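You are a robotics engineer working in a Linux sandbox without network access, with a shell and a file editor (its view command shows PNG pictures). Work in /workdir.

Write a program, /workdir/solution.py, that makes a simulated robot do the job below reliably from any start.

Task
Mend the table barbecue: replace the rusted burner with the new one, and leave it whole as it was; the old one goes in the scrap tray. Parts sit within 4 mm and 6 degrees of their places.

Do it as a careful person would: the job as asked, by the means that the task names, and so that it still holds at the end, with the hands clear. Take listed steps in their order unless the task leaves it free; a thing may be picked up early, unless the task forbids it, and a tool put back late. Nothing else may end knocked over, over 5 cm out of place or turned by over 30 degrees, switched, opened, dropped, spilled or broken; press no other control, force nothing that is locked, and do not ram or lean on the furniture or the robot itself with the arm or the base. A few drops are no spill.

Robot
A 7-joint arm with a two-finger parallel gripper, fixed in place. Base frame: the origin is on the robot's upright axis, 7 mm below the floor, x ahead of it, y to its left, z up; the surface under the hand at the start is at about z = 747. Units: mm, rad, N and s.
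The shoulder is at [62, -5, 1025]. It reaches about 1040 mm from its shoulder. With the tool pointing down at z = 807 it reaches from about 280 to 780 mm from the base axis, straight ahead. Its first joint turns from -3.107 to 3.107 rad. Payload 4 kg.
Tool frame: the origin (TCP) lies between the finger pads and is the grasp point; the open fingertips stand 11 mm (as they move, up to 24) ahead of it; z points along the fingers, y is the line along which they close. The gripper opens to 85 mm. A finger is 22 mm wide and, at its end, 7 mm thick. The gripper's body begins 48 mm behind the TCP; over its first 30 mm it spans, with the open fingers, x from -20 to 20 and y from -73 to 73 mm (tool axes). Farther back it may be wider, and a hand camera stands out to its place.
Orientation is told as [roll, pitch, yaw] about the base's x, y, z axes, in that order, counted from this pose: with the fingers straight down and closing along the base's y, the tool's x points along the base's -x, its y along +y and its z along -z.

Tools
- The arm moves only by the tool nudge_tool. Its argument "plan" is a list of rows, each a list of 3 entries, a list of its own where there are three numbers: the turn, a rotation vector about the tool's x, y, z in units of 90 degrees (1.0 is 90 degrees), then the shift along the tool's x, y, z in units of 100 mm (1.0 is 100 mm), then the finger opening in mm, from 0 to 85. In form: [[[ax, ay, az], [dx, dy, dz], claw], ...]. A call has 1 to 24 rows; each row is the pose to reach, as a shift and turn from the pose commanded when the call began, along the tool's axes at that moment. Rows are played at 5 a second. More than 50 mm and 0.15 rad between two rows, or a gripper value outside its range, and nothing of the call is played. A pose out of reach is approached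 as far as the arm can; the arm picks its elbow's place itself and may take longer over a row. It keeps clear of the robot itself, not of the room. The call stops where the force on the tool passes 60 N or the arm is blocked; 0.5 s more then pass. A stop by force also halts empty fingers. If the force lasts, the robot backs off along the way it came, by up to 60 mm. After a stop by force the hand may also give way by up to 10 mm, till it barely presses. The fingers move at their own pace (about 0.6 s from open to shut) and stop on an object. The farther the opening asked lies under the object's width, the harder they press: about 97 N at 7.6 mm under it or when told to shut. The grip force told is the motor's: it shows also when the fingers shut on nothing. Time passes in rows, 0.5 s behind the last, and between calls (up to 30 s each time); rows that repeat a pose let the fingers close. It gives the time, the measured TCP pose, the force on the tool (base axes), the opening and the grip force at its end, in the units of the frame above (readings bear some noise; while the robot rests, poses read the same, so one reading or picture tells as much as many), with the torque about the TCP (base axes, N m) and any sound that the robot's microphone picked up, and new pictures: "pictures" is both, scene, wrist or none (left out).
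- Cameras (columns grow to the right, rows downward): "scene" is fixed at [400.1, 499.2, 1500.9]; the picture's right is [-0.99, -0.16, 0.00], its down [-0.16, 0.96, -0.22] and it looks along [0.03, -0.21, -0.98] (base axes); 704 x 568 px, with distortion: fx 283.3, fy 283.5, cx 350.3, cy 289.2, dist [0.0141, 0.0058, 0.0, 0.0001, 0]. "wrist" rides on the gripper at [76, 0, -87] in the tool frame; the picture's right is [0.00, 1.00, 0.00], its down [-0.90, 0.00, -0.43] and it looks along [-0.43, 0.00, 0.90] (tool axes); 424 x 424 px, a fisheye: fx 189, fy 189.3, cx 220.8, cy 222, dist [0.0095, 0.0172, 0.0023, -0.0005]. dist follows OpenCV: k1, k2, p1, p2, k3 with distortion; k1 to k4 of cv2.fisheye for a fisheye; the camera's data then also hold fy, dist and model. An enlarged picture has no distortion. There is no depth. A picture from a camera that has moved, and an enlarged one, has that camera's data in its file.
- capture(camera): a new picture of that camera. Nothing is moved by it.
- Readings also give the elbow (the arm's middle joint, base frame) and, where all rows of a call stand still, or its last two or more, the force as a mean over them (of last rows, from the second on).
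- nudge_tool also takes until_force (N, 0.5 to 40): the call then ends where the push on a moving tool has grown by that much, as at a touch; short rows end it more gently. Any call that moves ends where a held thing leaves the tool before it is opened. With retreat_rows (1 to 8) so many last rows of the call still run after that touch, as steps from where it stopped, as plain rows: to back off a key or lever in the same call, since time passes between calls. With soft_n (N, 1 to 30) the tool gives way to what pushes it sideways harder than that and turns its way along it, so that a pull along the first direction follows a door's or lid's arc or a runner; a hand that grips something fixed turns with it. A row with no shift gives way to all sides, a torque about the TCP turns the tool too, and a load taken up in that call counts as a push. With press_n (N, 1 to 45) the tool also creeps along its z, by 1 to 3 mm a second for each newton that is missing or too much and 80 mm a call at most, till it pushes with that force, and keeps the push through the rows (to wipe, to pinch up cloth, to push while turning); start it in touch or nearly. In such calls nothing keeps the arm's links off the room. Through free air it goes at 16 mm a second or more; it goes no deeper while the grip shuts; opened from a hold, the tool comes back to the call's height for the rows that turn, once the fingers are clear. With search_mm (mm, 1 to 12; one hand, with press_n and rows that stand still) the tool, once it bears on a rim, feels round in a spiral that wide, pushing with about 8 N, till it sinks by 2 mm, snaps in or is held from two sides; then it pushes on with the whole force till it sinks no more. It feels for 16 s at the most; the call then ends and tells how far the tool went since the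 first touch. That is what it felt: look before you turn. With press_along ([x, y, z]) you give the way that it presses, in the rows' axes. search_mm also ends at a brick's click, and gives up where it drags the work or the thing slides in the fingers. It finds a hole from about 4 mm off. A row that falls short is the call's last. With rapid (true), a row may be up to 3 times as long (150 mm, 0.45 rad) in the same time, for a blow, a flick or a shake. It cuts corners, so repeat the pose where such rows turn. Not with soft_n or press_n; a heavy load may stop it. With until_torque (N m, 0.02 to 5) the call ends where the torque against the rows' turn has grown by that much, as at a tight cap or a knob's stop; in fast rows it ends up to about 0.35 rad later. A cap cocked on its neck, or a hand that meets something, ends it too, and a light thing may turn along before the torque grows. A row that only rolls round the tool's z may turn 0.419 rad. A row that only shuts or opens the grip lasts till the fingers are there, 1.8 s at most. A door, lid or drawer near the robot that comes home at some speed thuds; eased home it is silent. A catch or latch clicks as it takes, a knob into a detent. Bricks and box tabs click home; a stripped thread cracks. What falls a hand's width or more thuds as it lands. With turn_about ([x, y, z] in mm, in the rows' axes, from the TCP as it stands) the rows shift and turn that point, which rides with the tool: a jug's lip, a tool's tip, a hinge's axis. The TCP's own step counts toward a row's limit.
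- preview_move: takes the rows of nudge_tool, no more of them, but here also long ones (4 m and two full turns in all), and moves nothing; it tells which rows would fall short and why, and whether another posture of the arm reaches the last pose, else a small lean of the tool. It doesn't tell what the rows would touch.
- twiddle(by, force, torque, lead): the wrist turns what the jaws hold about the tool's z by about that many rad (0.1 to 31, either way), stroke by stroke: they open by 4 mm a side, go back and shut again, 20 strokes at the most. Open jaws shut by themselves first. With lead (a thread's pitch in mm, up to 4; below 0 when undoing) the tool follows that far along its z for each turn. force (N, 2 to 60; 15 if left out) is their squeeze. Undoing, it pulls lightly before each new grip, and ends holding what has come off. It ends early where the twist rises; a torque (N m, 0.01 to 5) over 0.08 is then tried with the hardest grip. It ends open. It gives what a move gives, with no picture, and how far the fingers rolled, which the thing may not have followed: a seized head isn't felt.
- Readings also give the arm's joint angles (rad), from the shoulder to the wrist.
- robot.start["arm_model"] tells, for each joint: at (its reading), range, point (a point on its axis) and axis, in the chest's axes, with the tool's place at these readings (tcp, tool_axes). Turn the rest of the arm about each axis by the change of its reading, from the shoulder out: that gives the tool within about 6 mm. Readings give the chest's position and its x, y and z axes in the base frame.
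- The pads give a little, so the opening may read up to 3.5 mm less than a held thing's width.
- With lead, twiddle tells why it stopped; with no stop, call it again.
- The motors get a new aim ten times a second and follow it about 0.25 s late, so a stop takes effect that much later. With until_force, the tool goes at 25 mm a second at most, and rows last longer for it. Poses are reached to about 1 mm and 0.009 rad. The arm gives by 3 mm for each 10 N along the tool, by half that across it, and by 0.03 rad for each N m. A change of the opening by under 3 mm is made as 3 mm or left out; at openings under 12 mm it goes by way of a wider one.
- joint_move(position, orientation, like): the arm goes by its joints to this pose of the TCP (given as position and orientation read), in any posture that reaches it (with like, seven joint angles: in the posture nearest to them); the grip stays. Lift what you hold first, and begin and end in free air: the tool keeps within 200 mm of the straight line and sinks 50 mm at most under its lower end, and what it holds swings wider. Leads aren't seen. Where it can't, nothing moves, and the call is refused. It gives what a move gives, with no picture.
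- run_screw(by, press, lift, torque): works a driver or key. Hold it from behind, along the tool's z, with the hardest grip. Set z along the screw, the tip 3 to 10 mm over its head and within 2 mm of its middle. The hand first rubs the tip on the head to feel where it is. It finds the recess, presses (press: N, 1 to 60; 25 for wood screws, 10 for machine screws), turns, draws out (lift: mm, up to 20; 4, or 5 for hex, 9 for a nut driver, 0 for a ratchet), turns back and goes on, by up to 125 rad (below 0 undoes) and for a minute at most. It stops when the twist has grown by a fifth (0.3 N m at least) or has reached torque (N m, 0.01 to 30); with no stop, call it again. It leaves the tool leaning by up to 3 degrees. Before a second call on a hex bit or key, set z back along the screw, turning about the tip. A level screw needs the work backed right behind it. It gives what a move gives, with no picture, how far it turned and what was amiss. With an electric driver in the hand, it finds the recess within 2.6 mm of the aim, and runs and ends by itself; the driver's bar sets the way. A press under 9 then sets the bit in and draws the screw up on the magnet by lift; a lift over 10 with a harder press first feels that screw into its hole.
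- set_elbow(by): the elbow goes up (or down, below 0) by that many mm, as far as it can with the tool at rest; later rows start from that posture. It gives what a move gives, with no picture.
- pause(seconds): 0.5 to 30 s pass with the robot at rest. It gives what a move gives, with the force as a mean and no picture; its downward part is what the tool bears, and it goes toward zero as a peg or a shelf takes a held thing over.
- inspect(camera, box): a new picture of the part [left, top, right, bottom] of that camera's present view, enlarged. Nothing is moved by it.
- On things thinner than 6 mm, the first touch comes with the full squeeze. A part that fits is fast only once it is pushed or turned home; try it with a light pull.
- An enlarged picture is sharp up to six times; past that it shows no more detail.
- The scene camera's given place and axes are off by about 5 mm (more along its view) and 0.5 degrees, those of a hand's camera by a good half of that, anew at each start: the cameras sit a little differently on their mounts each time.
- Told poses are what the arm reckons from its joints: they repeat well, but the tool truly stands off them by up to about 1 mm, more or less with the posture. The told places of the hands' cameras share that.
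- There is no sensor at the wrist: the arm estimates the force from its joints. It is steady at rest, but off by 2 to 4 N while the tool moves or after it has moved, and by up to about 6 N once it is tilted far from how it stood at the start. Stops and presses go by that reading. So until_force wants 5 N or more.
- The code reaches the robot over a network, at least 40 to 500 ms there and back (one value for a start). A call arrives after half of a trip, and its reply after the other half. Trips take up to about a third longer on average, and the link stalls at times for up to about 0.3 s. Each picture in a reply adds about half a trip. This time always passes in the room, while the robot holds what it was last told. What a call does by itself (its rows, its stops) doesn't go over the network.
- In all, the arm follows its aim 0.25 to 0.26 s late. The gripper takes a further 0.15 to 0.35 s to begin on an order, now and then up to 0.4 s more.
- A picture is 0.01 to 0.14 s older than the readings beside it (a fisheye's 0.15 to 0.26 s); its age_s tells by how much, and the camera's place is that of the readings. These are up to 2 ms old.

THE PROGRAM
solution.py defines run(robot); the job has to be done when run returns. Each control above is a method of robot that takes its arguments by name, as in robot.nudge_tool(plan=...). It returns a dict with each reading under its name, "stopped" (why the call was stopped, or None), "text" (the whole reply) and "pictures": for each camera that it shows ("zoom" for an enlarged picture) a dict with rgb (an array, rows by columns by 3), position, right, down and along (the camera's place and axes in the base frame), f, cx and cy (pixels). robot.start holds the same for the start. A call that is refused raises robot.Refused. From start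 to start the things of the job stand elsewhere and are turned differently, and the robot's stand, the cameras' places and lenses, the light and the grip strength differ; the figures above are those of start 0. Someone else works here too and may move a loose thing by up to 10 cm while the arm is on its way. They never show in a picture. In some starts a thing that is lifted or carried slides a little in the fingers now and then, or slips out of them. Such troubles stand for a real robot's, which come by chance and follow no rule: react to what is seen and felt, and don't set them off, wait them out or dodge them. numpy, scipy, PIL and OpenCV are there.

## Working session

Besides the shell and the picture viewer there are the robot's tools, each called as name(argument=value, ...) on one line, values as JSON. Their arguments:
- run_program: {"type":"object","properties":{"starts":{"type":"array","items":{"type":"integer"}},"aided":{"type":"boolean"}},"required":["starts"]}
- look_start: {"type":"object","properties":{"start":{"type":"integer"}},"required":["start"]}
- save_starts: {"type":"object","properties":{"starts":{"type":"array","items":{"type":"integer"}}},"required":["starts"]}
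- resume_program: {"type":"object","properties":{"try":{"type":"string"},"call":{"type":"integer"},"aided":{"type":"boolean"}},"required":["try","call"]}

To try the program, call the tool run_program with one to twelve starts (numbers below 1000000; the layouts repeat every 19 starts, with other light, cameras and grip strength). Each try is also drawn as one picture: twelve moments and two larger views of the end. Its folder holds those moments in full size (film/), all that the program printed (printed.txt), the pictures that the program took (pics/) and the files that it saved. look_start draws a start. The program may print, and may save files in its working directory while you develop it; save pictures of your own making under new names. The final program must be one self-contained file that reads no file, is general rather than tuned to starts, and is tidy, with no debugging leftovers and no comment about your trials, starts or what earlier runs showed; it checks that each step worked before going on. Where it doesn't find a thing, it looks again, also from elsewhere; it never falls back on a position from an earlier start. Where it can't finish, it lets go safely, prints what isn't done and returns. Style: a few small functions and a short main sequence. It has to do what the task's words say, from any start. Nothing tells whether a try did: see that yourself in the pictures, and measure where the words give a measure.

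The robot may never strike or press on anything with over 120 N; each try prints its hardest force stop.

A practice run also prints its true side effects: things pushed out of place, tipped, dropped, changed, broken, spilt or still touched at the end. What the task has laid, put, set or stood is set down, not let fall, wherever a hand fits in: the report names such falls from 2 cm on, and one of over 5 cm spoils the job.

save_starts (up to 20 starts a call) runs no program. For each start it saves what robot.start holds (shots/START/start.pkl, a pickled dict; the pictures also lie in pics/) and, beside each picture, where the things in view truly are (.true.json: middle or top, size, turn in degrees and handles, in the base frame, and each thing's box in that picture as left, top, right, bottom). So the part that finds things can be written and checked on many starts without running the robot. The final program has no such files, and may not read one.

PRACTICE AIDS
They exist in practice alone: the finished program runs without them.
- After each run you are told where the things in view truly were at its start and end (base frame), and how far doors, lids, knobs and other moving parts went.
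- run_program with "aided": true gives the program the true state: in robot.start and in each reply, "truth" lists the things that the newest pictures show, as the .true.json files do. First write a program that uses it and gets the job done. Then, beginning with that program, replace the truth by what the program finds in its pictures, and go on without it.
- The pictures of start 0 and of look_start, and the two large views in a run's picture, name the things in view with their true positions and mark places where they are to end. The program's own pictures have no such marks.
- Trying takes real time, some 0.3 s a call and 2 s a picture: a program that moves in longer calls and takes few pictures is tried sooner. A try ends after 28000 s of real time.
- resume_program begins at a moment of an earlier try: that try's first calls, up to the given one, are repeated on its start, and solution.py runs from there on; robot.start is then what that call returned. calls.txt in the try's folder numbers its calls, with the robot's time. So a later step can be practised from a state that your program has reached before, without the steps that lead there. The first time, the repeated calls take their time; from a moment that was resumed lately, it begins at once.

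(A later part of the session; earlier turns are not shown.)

run_program(starts=[14,10,4,6,7,15,17,18], aided=true)

```text
start 14: the program ran to its end; ended at 451 s after 246 calls; force stops 0; side effects: none; picture: runs/027_start14/film.png
truly, at the start (base frame, mm): burner middle [415.0, 282.0, 811.0], turned -92.0 degrees; burner middle [343.0, -57.0, 756.0], turned -98.0 degrees; flame tent middle [424.0, 282.0, 847.0], turned -92.0 degrees; flame tent middle [418.0, 89.0, 847.0], turned -92.0 degrees; wire grate middle [424.0, 282.0, 868.0], turned -92.0 degrees; wire grate middle [418.0, 89.0, 868.0], turned -92.0 degrees; scrap top [401.0, -189.0, 750.0], turned -92.0 degrees; table barbecue middle [415.0, 186.0, 815.0], turned -92.0 degrees; second barbecue dial middle [249.0, 95.0, 812.0], turned to 0.0 degrees (shut 0.0, open 90.0); scrap tray middle [401.0, -189.0, 765.0], turned -92.0 degrees; leaflet middle [725.0, -194.0, 871.0], turned -92.0 degrees; first barbecue dial middle [255.0, 287.0, 812.0], turned to 0.0 degrees (shut 0.0, open 90.0)
truly, at the end (base frame, mm): burner middle [415.0, 282.0, 811.0], turned -92.0 degrees; flame tent middle [424.0, 282.0, 847.0], turned -92.0 degrees; flame tent middle [418.0, 89.0, 847.0], turned -92.0 degrees; wire grate middle [424.0, 282.0, 868.0], turned -92.0 degrees; wire grate middle [419.0, 89.0, 868.0], turned -92.0 degrees; rusted burner middle [405.0, -189.0, 761.0], turned -91.0 degrees; scrap top [401.0, -189.0, 750.0], turned -92.0 degrees; second barbecue dial middle [249.0, 95.0, 812.0], turned to 0.0 degrees (shut 0.0, open 90.0); table barbecue middle [415.0, 186.0, 815.0], turned -92.0 degrees; scrap tray middle [401.0, -189.0, 765.0], turned -92.0 degrees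; first barbecue dial middle [255.0, 287.0, 812.0], turned to 0.0 degrees (shut 0.0, open 90.0)
truly, parts that move: second barbecue dial turns from 0 (shut) to 90 (open) degrees: 0 at the start, 0 to 0 on the way, 0 at the end; first barbecue dial turns from 0 (shut) to 90 (open) degrees: 0 at the start, 0 to 0 on the way, 0 at the end
244 MISHAP fit new burner : the new burner needs a new grip
291 fit new burner x 3
450 END grate[ 90   1 -15]-0/0 tent[ 90   0 -35]-0/0 burner[ 90  -8 -69]-0/0 burner[ 350   -4 -115]1/0 tray[ 350   -8 -111]-0/0

start 10: the program ran to its end; ended at 714 s after 379 calls; force stops 0; side effects: none; picture: runs/027_start10/film.png
truly, at the start (base frame, mm): burner middle [433.0, 244.0, 804.0], turned -90.0 degrees; burner middle [412.0, -89.0, 754.0], turned 104.0 degrees; flame tent middle [441.0, 244.0, 838.0], turned -90.0 degrees; flame tent middle [440.0, 64.0, 838.0], turned -90.0 degrees; wire grate middle [441.0, 244.0, 857.0], turned -90.0 degrees; wire grate middle [440.0, 64.0, 857.0], turned -90.0 degrees; scrap top [391.0, -262.0, 748.0], turned -101.0 degrees; scrap tray middle [391.0, -262.0, 762.0], turned -101.0 degrees; leaflet middle [761.0, -202.0, 873.0], turned -102.0 degrees; second barbecue dial middle [282.0, 66.0, 805.0], turned to -0.0 degrees (shut 0.0, open 90.0)
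truly, at the end (base frame, mm): burner middle [431.0, 243.0, 804.0], turned -91.0 degrees; flame tent middle [440.0, 243.0, 838.0], turned -91.0 degrees; flame tent middle [436.0, 64.0, 838.0], turned -92.0 degrees; wire grate middle [440.0, 243.0, 857.0], turned -91.0 degrees; wire grate middle [436.0, 63.0, 857.0], turned -91.0 degrees; rusted burner middle [391.0, -263.0, 758.0], turned -101.0 degrees; scrap top [391.0, -262.0, 748.0], turned -101.0 degrees; second barbecue dial middle [278.0, 67.0, 805.0], turned to 0.0 degrees (shut 0.0, open 90.0); table barbecue middle [432.0, 153.0, 808.0], turned -91.0 degrees; first barbecue dial middle [282.0, 246.0, 805.0], turned to 0.0 degrees (shut 0.0, open 90.0); scrap tray middle [391.0, -262.0, 762.0], turned -101.0 degrees
truly, parts that move: second barbecue dial turns from 0 (shut) to 90 (open) degrees: -0 at the start, -0 to -0 on the way, 0 at the end; first barbecue dial turns from 0 (shut) to 90 (open) degrees: -0 at the start, -0 to -0 on the way, 0 at the end
265 MISHAP fit new burner : the new burner needs a new grip
348 fit new burner x 3
530 fit flame tent x 3
708 fit grate x 6
714 END grate[ 91  -4 -16]-1/0 tent[ 90  -4 -35]-2/0 burner[ 91 -12 -69]-1/0 burner[ 417  -47 -115]-11/0 tray[ 416  -47 -111]-11/0

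start 4: the program ran to its end; ended at 396 s after 228 calls; force stops 0; side effects: none; picture: runs/027_start4/film.png
truly, at the start (base frame, mm): burner middle [550.0, 337.0, 755.0], turned 136.0 degrees; flame tent middle [281.0, 566.0, 835.0], turned -45.0 degrees; flame tent middle [401.0, 445.0, 835.0], turned -45.0 degrees; wire grate middle [281.0, 566.0, 854.0], turned -45.0 degrees; wire grate middle [401.0, 445.0, 854.0], turned -45.0 degrees; scrap top [622.0, 216.0, 750.0], turned -26.0 degrees; second barbecue dial middle [295.0, 339.0, 805.0], turned to 0.0 degrees (shut 0.0, open 90.0)
truly, at the end (base frame, mm): flame tent middle [281.0, 566.0, 835.0], turned -45.0 degrees; flame tent middle [401.0, 444.0, 835.0], turned -45.0 degrees; wire grate middle [281.0, 565.0, 854.0], turned -45.0 degrees; wire grate middle [401.0, 446.0, 854.0], turned -45.0 degrees; rusted burner middle [618.0, 212.0, 759.0], turned -26.0 degrees; scrap top [622.0, 216.0, 750.0], turned -26.0 degrees; second barbecue dial middle [295.0, 339.0, 805.0], turned to 0.0 degrees (shut 0.0, open 90.0); table barbecue middle [337.0, 501.0, 808.0], turned -45.0 degrees; first barbecue dial middle [174.0, 460.0, 805.0], turned to 0.0 degrees (shut 0.0, open 90.0); scrap tray middle [622.0, 216.0, 764.0], turned -26.0 degrees; leaflet middle [779.0, 514.0, 882.0], turned -45.0 degrees
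truly, parts that move: second barbecue dial turns from 0 (shut) to 90 (open) degrees: 0 at the start, 0 to 0 on the way, 0 at the end; first barbecue dial turns from 0 (shut) to 90 (open) degrees: 0 at the start, 0 to 0 on the way, 0 at the end
396 END grate[ 89   1 -15]0/0 tent[ 90  -1 -35]0/0 burner[ 90  -9 -68]0/0 burner[ 424  -11 -115]19/0 tray[ 424   -5 -110]19/0

start 6: the program ran to its end; ended at 495 s after 263 calls; force stops 0; side effects: none; picture: runs/027_start6/film.png
truly, at the start (base frame, mm): burner middle [532.0, 46.0, 749.0], turned 85.0 degrees; flame tent middle [450.0, 391.0, 836.0], turned -91.0 degrees; flame tent middle [446.0, 205.0, 836.0], turned -91.0 degrees; wire grate middle [450.0, 391.0, 857.0], turned -91.0 degrees; wire grate middle [446.0, 205.0, 857.0], turned -91.0 degrees; scrap top [491.0, -94.0, 743.0], turned -96.0 degrees; second barbecue dial middle [282.0, 209.0, 803.0], turned to 0.0 degrees (shut 0.0, open 90.0); table barbecue middle [442.0, 298.0, 806.0], turned -91.0 degrees; first barbecue dial middle [286.0, 395.0, 803.0], turned to 0.0 degrees (shut 0.0, open 90.0)
truly, at the end (base frame, mm): burner middle [441.0, 391.0, 802.0], turned -91.0 degrees; flame tent middle [450.0, 391.0, 836.0], turned -91.0 degrees; flame tent middle [445.0, 204.0, 836.0], turned -91.0 degrees; wire grate middle [450.0, 391.0, 857.0], turned -91.0 degrees; wire grate middle [446.0, 206.0, 857.0], turned -91.0 degrees; rusted burner middle [493.0, -92.0, 753.0], turned -96.0 degrees; scrap top [491.0, -94.0, 743.0], turned -96.0 degrees; second barbecue dial middle [283.0, 209.0, 803.0], turned to 0.0 degrees (shut 0.0, open 90.0); table barbecue middle [442.0, 299.0, 806.0], turned -91.0 degrees;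 first barbecue dial middle [287.0, 394.0, 803.0], turned to 0.0 degrees (shut 0.0, open 90.0); scrap tray middle [491.0, -94.0, 757.0], turned -96.0 degrees
truly, parts that move: second barbecue dial turns from 0 (shut) to 90 (open) degrees: 0 at the start, 0 to 0 on the way, 0 at the end; first barbecue dial turns from 0 (shut) to 90 (open) degrees: 0 at the start, 0 to 0 on the way, 0 at the end
251 MISHAP fit new burner : the new burner needs a new grip
322 fit new burner x 3
495 END grate[ 89   0 -15]0/0 tent[ 91  -1 -36]0/0 burner[ 89  -8 -68]0/0 burner[ 376   52 -116]-5/0 tray[ 378   50 -112]-5/0

start 7: the program ran to its end; ended at 600 s after 282 calls; force stops 0; side effects: none; picture: runs/027_start7/film.png
truly, at the start (base frame, mm): burner middle [450.0, 294.0, 806.0], turned -93.0 degrees; burner middle [503.0, -15.0, 756.0], turned -98.0 degrees; flame tent middle [459.0, 293.0, 839.0], turned -93.0 degrees; flame tent middle [450.0, 116.0, 839.0], turned -93.0 degrees; wire grate middle [459.0, 293.0, 858.0], turned -93.0 degrees; wire grate middle [450.0, 116.0, 858.0], turned -93.0 degrees; scrap top [452.0, -153.0, 750.0], turned -80.0 degrees; first barbecue dial middle [303.0, 301.0, 807.0], turned to 0.0 degrees (shut 0.0, open 90.0); second barbecue dial middle [294.0, 123.0, 807.0], turned to 0.0 degrees (shut 0.0, open 90.0); table barbecue middle [449.0, 205.0, 810.0], turned -93.0 degrees
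truly, at the end (base frame, mm): burner middle [450.0, 294.0, 806.0], turned -93.0 degrees; burner middle [502.0, -17.0, 756.0], turned -95.0 degrees; flame tent middle [459.0, 293.0, 839.0], turned -93.0 degrees; flame tent middle [459.0, 299.0, 889.0], turned -61.0 degrees; wire grate middle [459.0, 293.0, 858.0], turned -93.0 degrees; wire grate middle [459.0, 293.0, 871.0], turned -93.0 degrees; rusted burner middle [459.0, -154.0, 760.0], turned -78.0 degrees; scrap top [452.0, -153.0, 750.0], turned -80.0 degrees; second barbecue dial middle [294.0, 123.0, 807.0], turned to 0.0 degrees (shut 0.0, open 90.0); table barbecue middle [449.0, 205.0, 810.0], turned -93.0 degrees; scrap tray middle [452.0, -153.0, 764.0], turned -80.0 degrees; first barbecue dial middle [303.0, 301.0, 807.0], turned to 0.0 degrees (shut 0.0, open 90.0)
truly, parts that move: first barbecue dial turns from 0 (shut) to 90 (open) degrees: 0 at the start, 0 to 0 on the way, 0 at the end; second barbecue dial turns from 0 (shut) to 90 (open) degrees: 0 at the start, 0 to 0 on the way, 0 at the end
271 MISHAP fit new burner : the fingers missed the new burner
306 MISHAP fit new burner : the fingers missed the new burner
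341 MISHAP fit new burner : the fingers missed the new burner
372 MISHAP fit new burner : the fingers missed the new burner
406 MISHAP fit new burner : the fingers missed the new burner
442 MISHAP fit new burner : the fingers missed the new burner
477 MISHAP fit new burner : the fingers missed the new burner
512 MISHAP fit new burner : the fingers missed the new burner
548 MISHAP fit new burner : the fingers missed the new burner
585 MISHAP fit new burner : the fingers missed the new burner
592 fit new burner x 10
Stopped, as the fingers missed the new burner. Not done: fit the new burner; pin the burner; put the flame tent back; put the grate back
599 END grate[-90   0  -3]-0/0 tent[-96   0  16]32/0 burner[ 221   59 -119]-2/0 burner[ 362   22 -115]15/0 tray[ 361   15 -111]13/0

start 15: the program ran to its end; ended at 308 s after 161 calls; force stops 0; side effects: none; picture: runs/027_start15/film.png
truly, at the start (base frame, mm): burner middle [465.0, 404.0, 745.0], turned -40.0 degrees; flame tent middle [230.0, 598.0, 830.0], turned -40.0 degrees; flame tent middle [367.0, 481.0, 830.0], turned -40.0 degrees; wire grate middle [230.0, 598.0, 849.0], turned -40.0 degrees; wire grate middle [367.0, 481.0, 849.0], turned -40.0 degrees; scrap top [600.0, 280.0, 739.0], turned -27.0 degrees; second barbecue dial middle [264.0, 359.0, 797.0], turned to 0.0 degrees (shut 0.0, open 90.0); table barbecue middle [295.0, 535.0, 800.0], turned -40.0 degrees; scrap tray middle [600.0, 280.0, 752.0], turned -27.0 degrees; first barbecue dial middle [126.0, 476.0, 797.0], turned to 0.0 degrees (shut 0.0, open 90.0)
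truly, at the end (base frame, mm): burner middle [465.0, 404.0, 745.0], turned -40.0 degrees; flame tent middle [230.0, 597.0, 830.0], turned -41.0 degrees; flame tent middle [227.0, 600.0, 881.0], turned -9.0 degrees; wire grate middle [230.0, 598.0, 849.0], turned -41.0 degrees; wire grate middle [232.0, 598.0, 863.0], turned -41.0 degrees; burner pin middle [1.0, 665.0, 742.0], turned 140.0 degrees; rusted burner middle [601.0, 280.0, 749.0], turned -28.0 degrees; scrap top [600.0, 280.0, 739.0], turned -27.0 degrees; second barbecue dial middle [264.0, 359.0, 797.0], turned to 0.0 degrees (shut 0.0, open 90.0); table barbecue middle [295.0, 534.0, 800.0], turned -41.0 degrees; first barbecue dial middle [126.0, 476.0, 797.0], turned to 0.0 degrees (shut 0.0, open 90.0); scrap tray middle [600.0, 280.0, 752.0], turned -27.0 degrees; leaflet middle [719.0, 575.0, 871.0], turned -36.0 degrees
truly, parts that move: second barbecue dial turns from 0 (shut) to 90 (open) degrees: 0 at the start, 0 to 0 on the way, 0 at the end; first barbecue dial turns from 0 (shut) to 90 (open) degrees: 0 at the start, 0 to 0 on the way, 0 at the end
229 MISHAP fit new burner : there is no room to grip the new burner
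237 MISHAP fit new burner : there is no room to grip the new burner
244 MISHAP fit new burner : there is no room to grip the new burner
252 MISHAP fit new burner : there is no room to grip the new burner
260 MISHAP fit new burner : there is no room to grip the new burner
267 MISHAP fit new burner : there is no room to grip the new burner
276 MISHAP fit new burner : there is no room to grip the new burner
284 MISHAP fit new burner : there is no room to grip the new burner
292 MISHAP fit new burner : there is no room to grip the new burner
299 MISHAP fit new burner : there is no room to grip the new burner
302 fit new burner x 10
Stopped, as there is no room to grip the new burner. Not done: fit the new burner; pin the burner; put the flame tent back; put the grate back
308 END grate[-88   2  -2]-1/0 tent[-93   0  16]31/0 burner[ 213    5 -119]0/0 burner[ 395   -2 -115]12/0 tray[ 394   -2 -112]13/0

start 17: the program ran to its end; ended at 541 s after 258 calls; force stops 0; side effects: none; picture: runs/027_start17/film.png
truly, at the start (base frame, mm): burner middle [493.0, 159.0, 794.0], turned -96.0 degrees; burner middle [511.0, -162.0, 743.0], turned 91.0 degrees; flame tent middle [502.0, 158.0, 828.0], turned -96.0 degrees; flame tent middle [484.0, -22.0, 828.0], turned -96.0 degrees; wire grate middle [502.0, 158.0, 848.0], turned -96.0 degrees; wire grate middle [484.0, -22.0, 848.0], turned -96.0 degrees; scrap top [499.0, -340.0, 737.0], turned -97.0 degrees; first barbecue dial middle [343.0, 174.0, 795.0], turned to 0.0 degrees (shut 0.0, open 90.0); second barbecue dial middle [325.0, -6.0, 795.0], turned to 0.0 degrees (shut 0.0, open 90.0); table barbecue middle [487.0, 69.0, 798.0], turned -96.0 degrees
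truly, at the end (base frame, mm): burner middle [494.0, 159.0, 794.0], turned -96.0 degrees; flame tent middle [502.0, 158.0, 828.0], turned -96.0 degrees; flame tent middle [482.0, -21.0, 828.0], turned -96.0 degrees; wire grate middle [502.0, 158.0, 848.0], turned -96.0 degrees; wire grate middle [484.0, -21.0, 848.0], turned -96.0 degrees; rusted burner middle [500.0, -340.0, 747.0], turned -97.0 degrees; scrap top [499.0, -340.0, 737.0], turned -97.0 degrees; second barbecue dial middle [325.0, -5.0, 795.0], turned to 0.0 degrees (shut 0.0, open 90.0); table barbecue middle [487.0, 69.0, 798.0], turned -96.0 degrees; first barbecue dial middle [344.0, 175.0, 795.0], turned to 0.0 degrees (shut 0.0, open 90.0); scrap tray middle [499.0, -340.0, 751.0], turned -97.0 degrees
truly, parts that move: first barbecue dial turns from 0 (shut) to 90 (open) degrees: 0 at the start, 0 to 0 on the way, 0 at the end; second barbecue dial turns from 0 (shut) to 90 (open) degrees: 0 at the start, 0 to 0 on the way, 0 at the end
262 MISHAP fit new burner : the new burner needs a new grip
344 fit new burner x 3
541 END grate[ 89   0 -15]-0/0 tent[ 89  -2 -35]-0/0 burner[ 89  -8 -69]-0/0 burner[ 402   47 -115]-1/0 tray[ 402   46 -111]-1/0

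start 18: the program ran to its end; ended at 500 s after 232 calls; force stops 0; side effects: none; picture: runs/027_start18/film.png
truly, at the start (base frame, mm): burner middle [382.0, 56.0, 744.0], turned -86.0 degrees; flame tent middle [388.0, 406.0, 825.0], turned -83.0 degrees; flame tent middle [409.0, 234.0, 825.0], turned -83.0 degrees; wire grate middle [388.0, 406.0, 844.0], turned -83.0 degrees; wire grate middle [409.0, 234.0, 844.0], turned -83.0 degrees; scrap top [441.0, -47.0, 738.0], turned -75.0 degrees; table barbecue middle [393.0, 319.0, 797.0], turned -83.0 degrees; second barbecue dial middle [257.0, 216.0, 794.0], turned to 0.0 degrees (shut 0.0, open 90.0); first barbecue dial middle [237.0, 388.0, 794.0], turned to 0.0 degrees (shut 0.0, open 90.0)
truly, at the end (base frame, mm): flame tent middle [388.0, 406.0, 825.0], turned -83.0 degrees; flame tent middle [407.0, 234.0, 825.0], turned -84.0 degrees; wire grate middle [388.0, 406.0, 844.0], turned -83.0 degrees; wire grate middle [409.0, 234.0, 844.0], turned -83.0 degrees; rusted burner middle [441.0, -46.0, 747.0], turned -75.0 degrees; scrap top [441.0, -47.0, 738.0], turned -75.0 degrees; second barbecue dial middle [257.0, 216.0, 794.0], turned to 0.0 degrees (shut 0.0, open 90.0); table barbecue middle [393.0, 320.0, 797.0], turned -83.0 degrees; first barbecue dial middle [237.0, 388.0, 794.0], turned to 0.0 degrees (shut 0.0, open 90.0); scrap tray middle [441.0, -47.0, 752.0], turned -75.0 degrees; leaflet middle [754.0, 15.0, 858.0], turned -93.0 degrees
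truly, parts that move: second barbecue dial turns from 0 (shut) to 90 (open) degrees: 0 at the start, 0 to 0 on the way, 0 at the end; first barbecue dial turns from 0 (shut) to 90 (open) degrees: 0 at the start, 0 to 0 on the way, 0 at the end
499 END grate[ 90   0 -16]0/0 tent[ 90  -2 -35]-1/0 burner[ 90  -8 -68]0/0 burner[ 382   -1 -116]8/0 tray[ 383   -1 -111]8/0
```

```bash
cd /workdir && wc -l src/*.py && cat src/a_base.py src/c_arm.py
```

```text
   66 src/a_base.py
  288 src/b_vision.py
  145 src/c_arm.py
  502 src/d_job.py
 1001 total
"""Replace the rusted burner of the table barbecue, and put the barbecue together again.

Every part is found by fitting its outline to pictures of the hand's camera. A pose is a 4 x 4
matrix that includes the part's scale. Model sizes are in mm at scale 1, in the barbecue's frame:
origin in the middle of the rim, x to the right, y to the back, z up. Parts lie along their y.
"""
from collections import namedtuple
from itertools import product

import cv2
import numpy as np
from numpy.linalg import inv, norm
from scipy.optimize import least_squares
from scipy.spatial.transform import Rotation

X, Y, Z = np.eye(3)
RANDOM = np.random.default_rng(0)


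# ---------------------------------------------------------------- geometry

def turn(vector):
    return Rotation.from_rotvec(vector).as_matrix()


def wrap(angle):
    return (angle + np.pi) % (2 * np.pi) - np.pi


def ramp(value, zero, one):
    return np.clip((value - zero) / (one - zero), 0, 1)


def pose(place=(0, 0, 0), axes=np.eye(3)):
    matrix = np.eye(4)
    matrix[:3, :3], matrix[:3, 3] = axes, place
    return matrix


def rigid(frame):
    return pose(frame[:3, 3], frame[:3, :3] / norm(frame[:3, :3], axis=0))


def raised(frame, height):
    return pose(Z * max(height - frame[2, 3], 0)) @ frame


def distance(a, b):
    return norm(a[:3, 3] - b[:3, 3])


def point(frame, x=0., y=0., z=0.):
    return (frame @ [x, y, z, 1])[:3]


def points(frame, places):
    return places @ frame[:3, :3].T + frame[:3, 3]


def offsets(rows):
    """Poses from rows of shift (3), turn (3), growth and stretch along y."""
    poses = np.tile(np.eye(4), (len(rows), 1, 1))
    poses[:, :3, :3] = turn(rows[:, 3:6]) * np.exp(rows[:, 6, None, None] + rows[:, 7, None, None] * Y)
    poses[:, :3, 3] = rows[:, :3]
    return poses



# ---------------------------------------------------------------- the arm

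DOWN = np.diag([-1., 1, -1])
SHOULDER = np.array([60., 0, 1025])
UPPER_ARM, FOREARM, WRIST = 421, 314, 310
LIMITS = np.array([2.95, 2.1, 2.95, 2.5, 2.95, 1.95, 2.98])


class Mishap(Exception):
    """A step went wrong; it may be tried again."""


def facing(heading, lean=(0, 0, 0)):
    """The axes of a hand that points down with its camera toward that heading, and is then leant."""
    return turn(lean) @ turn(Z * (heading + np.pi)) @ DOWN


def coordinates(hand):
    """A hand's pose as place (3), lean (3) and heading."""
    across = np.cross(hand[:3, 2], Z)
    lean = across / (norm(across) + 1e-9) * np.arctan2(norm(across), -hand[2, 2])
    x, y, _ = turn(-lean) @ hand[:3, 0]
    return np.r_[hand[:3, 3], lean, np.arctan2(y, x)]


def unwound(row, joints):
    """The heading of these coordinates, in the full turn that the wrist is in at those joint angles."""
    near = np.arctan2(row[1], row[0] - SHOULDER[0]) + joints[4] + joints[6]
    return near + wrap(row[6] - near)


def posture(hand):
    """Joint angles that reach this pose with the elbow high, or None."""
    wrist = point(hand, z=-WRIST) - SHOULDER
    reach = norm(wrist)
    if not 255 < reach < 703:
        return None
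    line = wrist / reach
    rise = np.arccos((UPPER_ARM ** 2 + reach ** 2 - FOREARM ** 2) / (2 * UPPER_ARM * reach))
    highest = turn(np.cross(line, Z) / norm(line[:2]) * rise) @ line
    for swing in sorted(np.linspace(-1.2, 1.2, 13), key=lambda swing: abs(swing - .6 * (hand[2, 2] > -.8))):
        elbow = turn(line * swing) @ highest
        side = np.sign(elbow[:2] @ wrist[:2])
        first = np.arctan2(elbow[1] * side, elbow[0] * side), np.arccos(elbow[2]) * side
        x, y, z = Rotation.from_euler("ZY", first).inv().apply(wrist - UPPER_ARM * elbow)
        second = np.arctan2(y, x), np.arccos(z / FOREARM)
        forearm = Rotation.from_euler("ZY", first) * Rotation.from_euler("ZY", second)
        a, b, c = (forearm.inv() * Rotation.from_matrix(hand[:3, :3])).as_euler("ZYZ")
        joints = np.array([*first, -second[0], second[1], -a, b, wrap(np.pi - c)])
        if all(abs(joints) < LIMITS):
            return joints
    return None


def within_reach(hand):
    """This pose, drawn toward the middle of the arm's reach as far as need be."""
    out = (point(hand, z=-WRIST) - SHOULDER) * [1, 1, 0]
    nearer = (pose(out * (420 / norm(out) - 1) * share) @ hand for share in np.linspace(0, 1, 40))
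    return next((near for near in nearer if posture(near) is not None), hand)


def tips(opening):
    """How far the fingertips stand ahead of the TCP."""
    return np.sqrt(57.15 ** 2 - (opening / 2 - 6) ** 2) - 33


def hull(opening):
    """Points on the outside of the hand and its camera."""
    depths, marks = np.arange(0, 300, 6), [0, 6, 54, 85, 100, 125]
    thick = np.interp(depths, marks, [11, 11, 20, 22, 38, 50])
    wide = np.interp(depths, marks, [opening / 2 + 7, opening / 2 + 12, 49, 67.5, 67.5, 50])
    return np.vstack([np.c_[a * thick, b * wide, tips(opening) - depths] for a, b in product((-1, 0, 1), (-1, 1))]
                     + list(product((65, 100), (-30, 30), (-88, -122))))


class Arm:
    """Moves to poses in the base frame. `at` is where the hand is, `aim` where it was sent."""

    def __init__(self, robot):
        self.robot, self.claw, self.holding = robot, 85., False
        self.note(robot.start)
        self.aim = self.at

    def note(self, reply):
        self.reply = reply
        self.at = pose(reply["position"], Rotation.from_euler("xyz", reply["orientation"]).as_matrix() @ DOWN)

    def play(self, way, **options):
        """Go through up to 24 poses; tell whether the hand got to the end unstopped."""
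        plan = [[(Rotation.from_matrix(row[:3, :3]).as_rotvec() * 2 / np.pi).tolist(), (point(row) / 100).tolist(),
                 self.claw] for row in inv(self.aim) @ way]
        self.note(self.robot.nudge_tool(plan=plan, pictures="none", **options))
        stopped = self.reply["stopped"]
        sent, got = coordinates(way[-1]), coordinates(self.at)
        lag = np.r_[(got - sent)[:6], wrap(got[6] - sent[6])]
        if stopped or "press_n" in options:
            sent += lag
        elif norm(self.reply["contact_force"]) < 8:
            sent += lag * (1 if norm(lag[:3]) > 1.5 or norm(lag[3:]) > .02 else .4)
        self.aim = pose(sent[:3], facing(sent[6], sent[3:6]))
        if stopped and "left the tool" in stopped and self.holding:
            raise Mishap("the part slipped out")
        return not stopped and norm(lag[:3]) < 15

    def way(self, goals, step):
        """Poses on straight lines through the goals. A big turn takes the way round that the wrist has room for."""
        start, rows = coordinates(self.aim), []
        start[6] = unwound(start, self.reply["joint angles"])
        for goal in goals:
            end = coordinates(goal)
            joints = posture(goal) if abs(wrap(end[6] - start[6])) > .6 else None
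            end[6] = start[6] + wrap(end[6] - start[6]) if joints is None else unwound(end, joints)
            count = max(norm((end - start)[:3]) / step, norm((end - start)[3:]) / .11)
            rows.extend(np.linspace(start, end, int(count) + 2))
            start = end
        return np.array([pose(row[:3], facing(row[6], row[3:6])) for row in rows[1:]])

    def move(self, *goals, step=40, **options):
        way = self.way(goals, step)
        return all(self.play(way[i:i + 24], **options) for i in range(0, len(way), 24))

    def swing(self, goal):
        """Go to the goal by the joints, which also brings the elbow up."""
        joints = posture(goal)
        if joints is None:
            raise Mishap("a place is out of reach")
        angles = Rotation.from_matrix(goal[:3, :3] @ DOWN).as_euler("xyz").tolist()
        try:
            self.note(self.robot.joint_move(position=point(goal).tolist(), orientation=angles, like=joints.tolist()))
            self.aim = self.at
        except self.robot.Refused:
            self.move(goal)

    def grip(self, opening, holding=False):
        self.holding = holding
        if opening != self.claw:
            self.claw = float(opening)
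            self.play(self.aim[None])

    def wiggle(self, pivot, force):
        """Twist to and fro about an upright line while pushing down, or with a force under 0 pulling up."""
        twists = [pose(pivot, turn(Z * angle)) @ pose(-pivot) for angle in [.13, 0, -.13, 0] * 5 + [0, 0]]
        self.play(twists @ self.aim, press_n=abs(force), press_along=(-np.sign(force) * self.aim[2, :3]).tolist())
```

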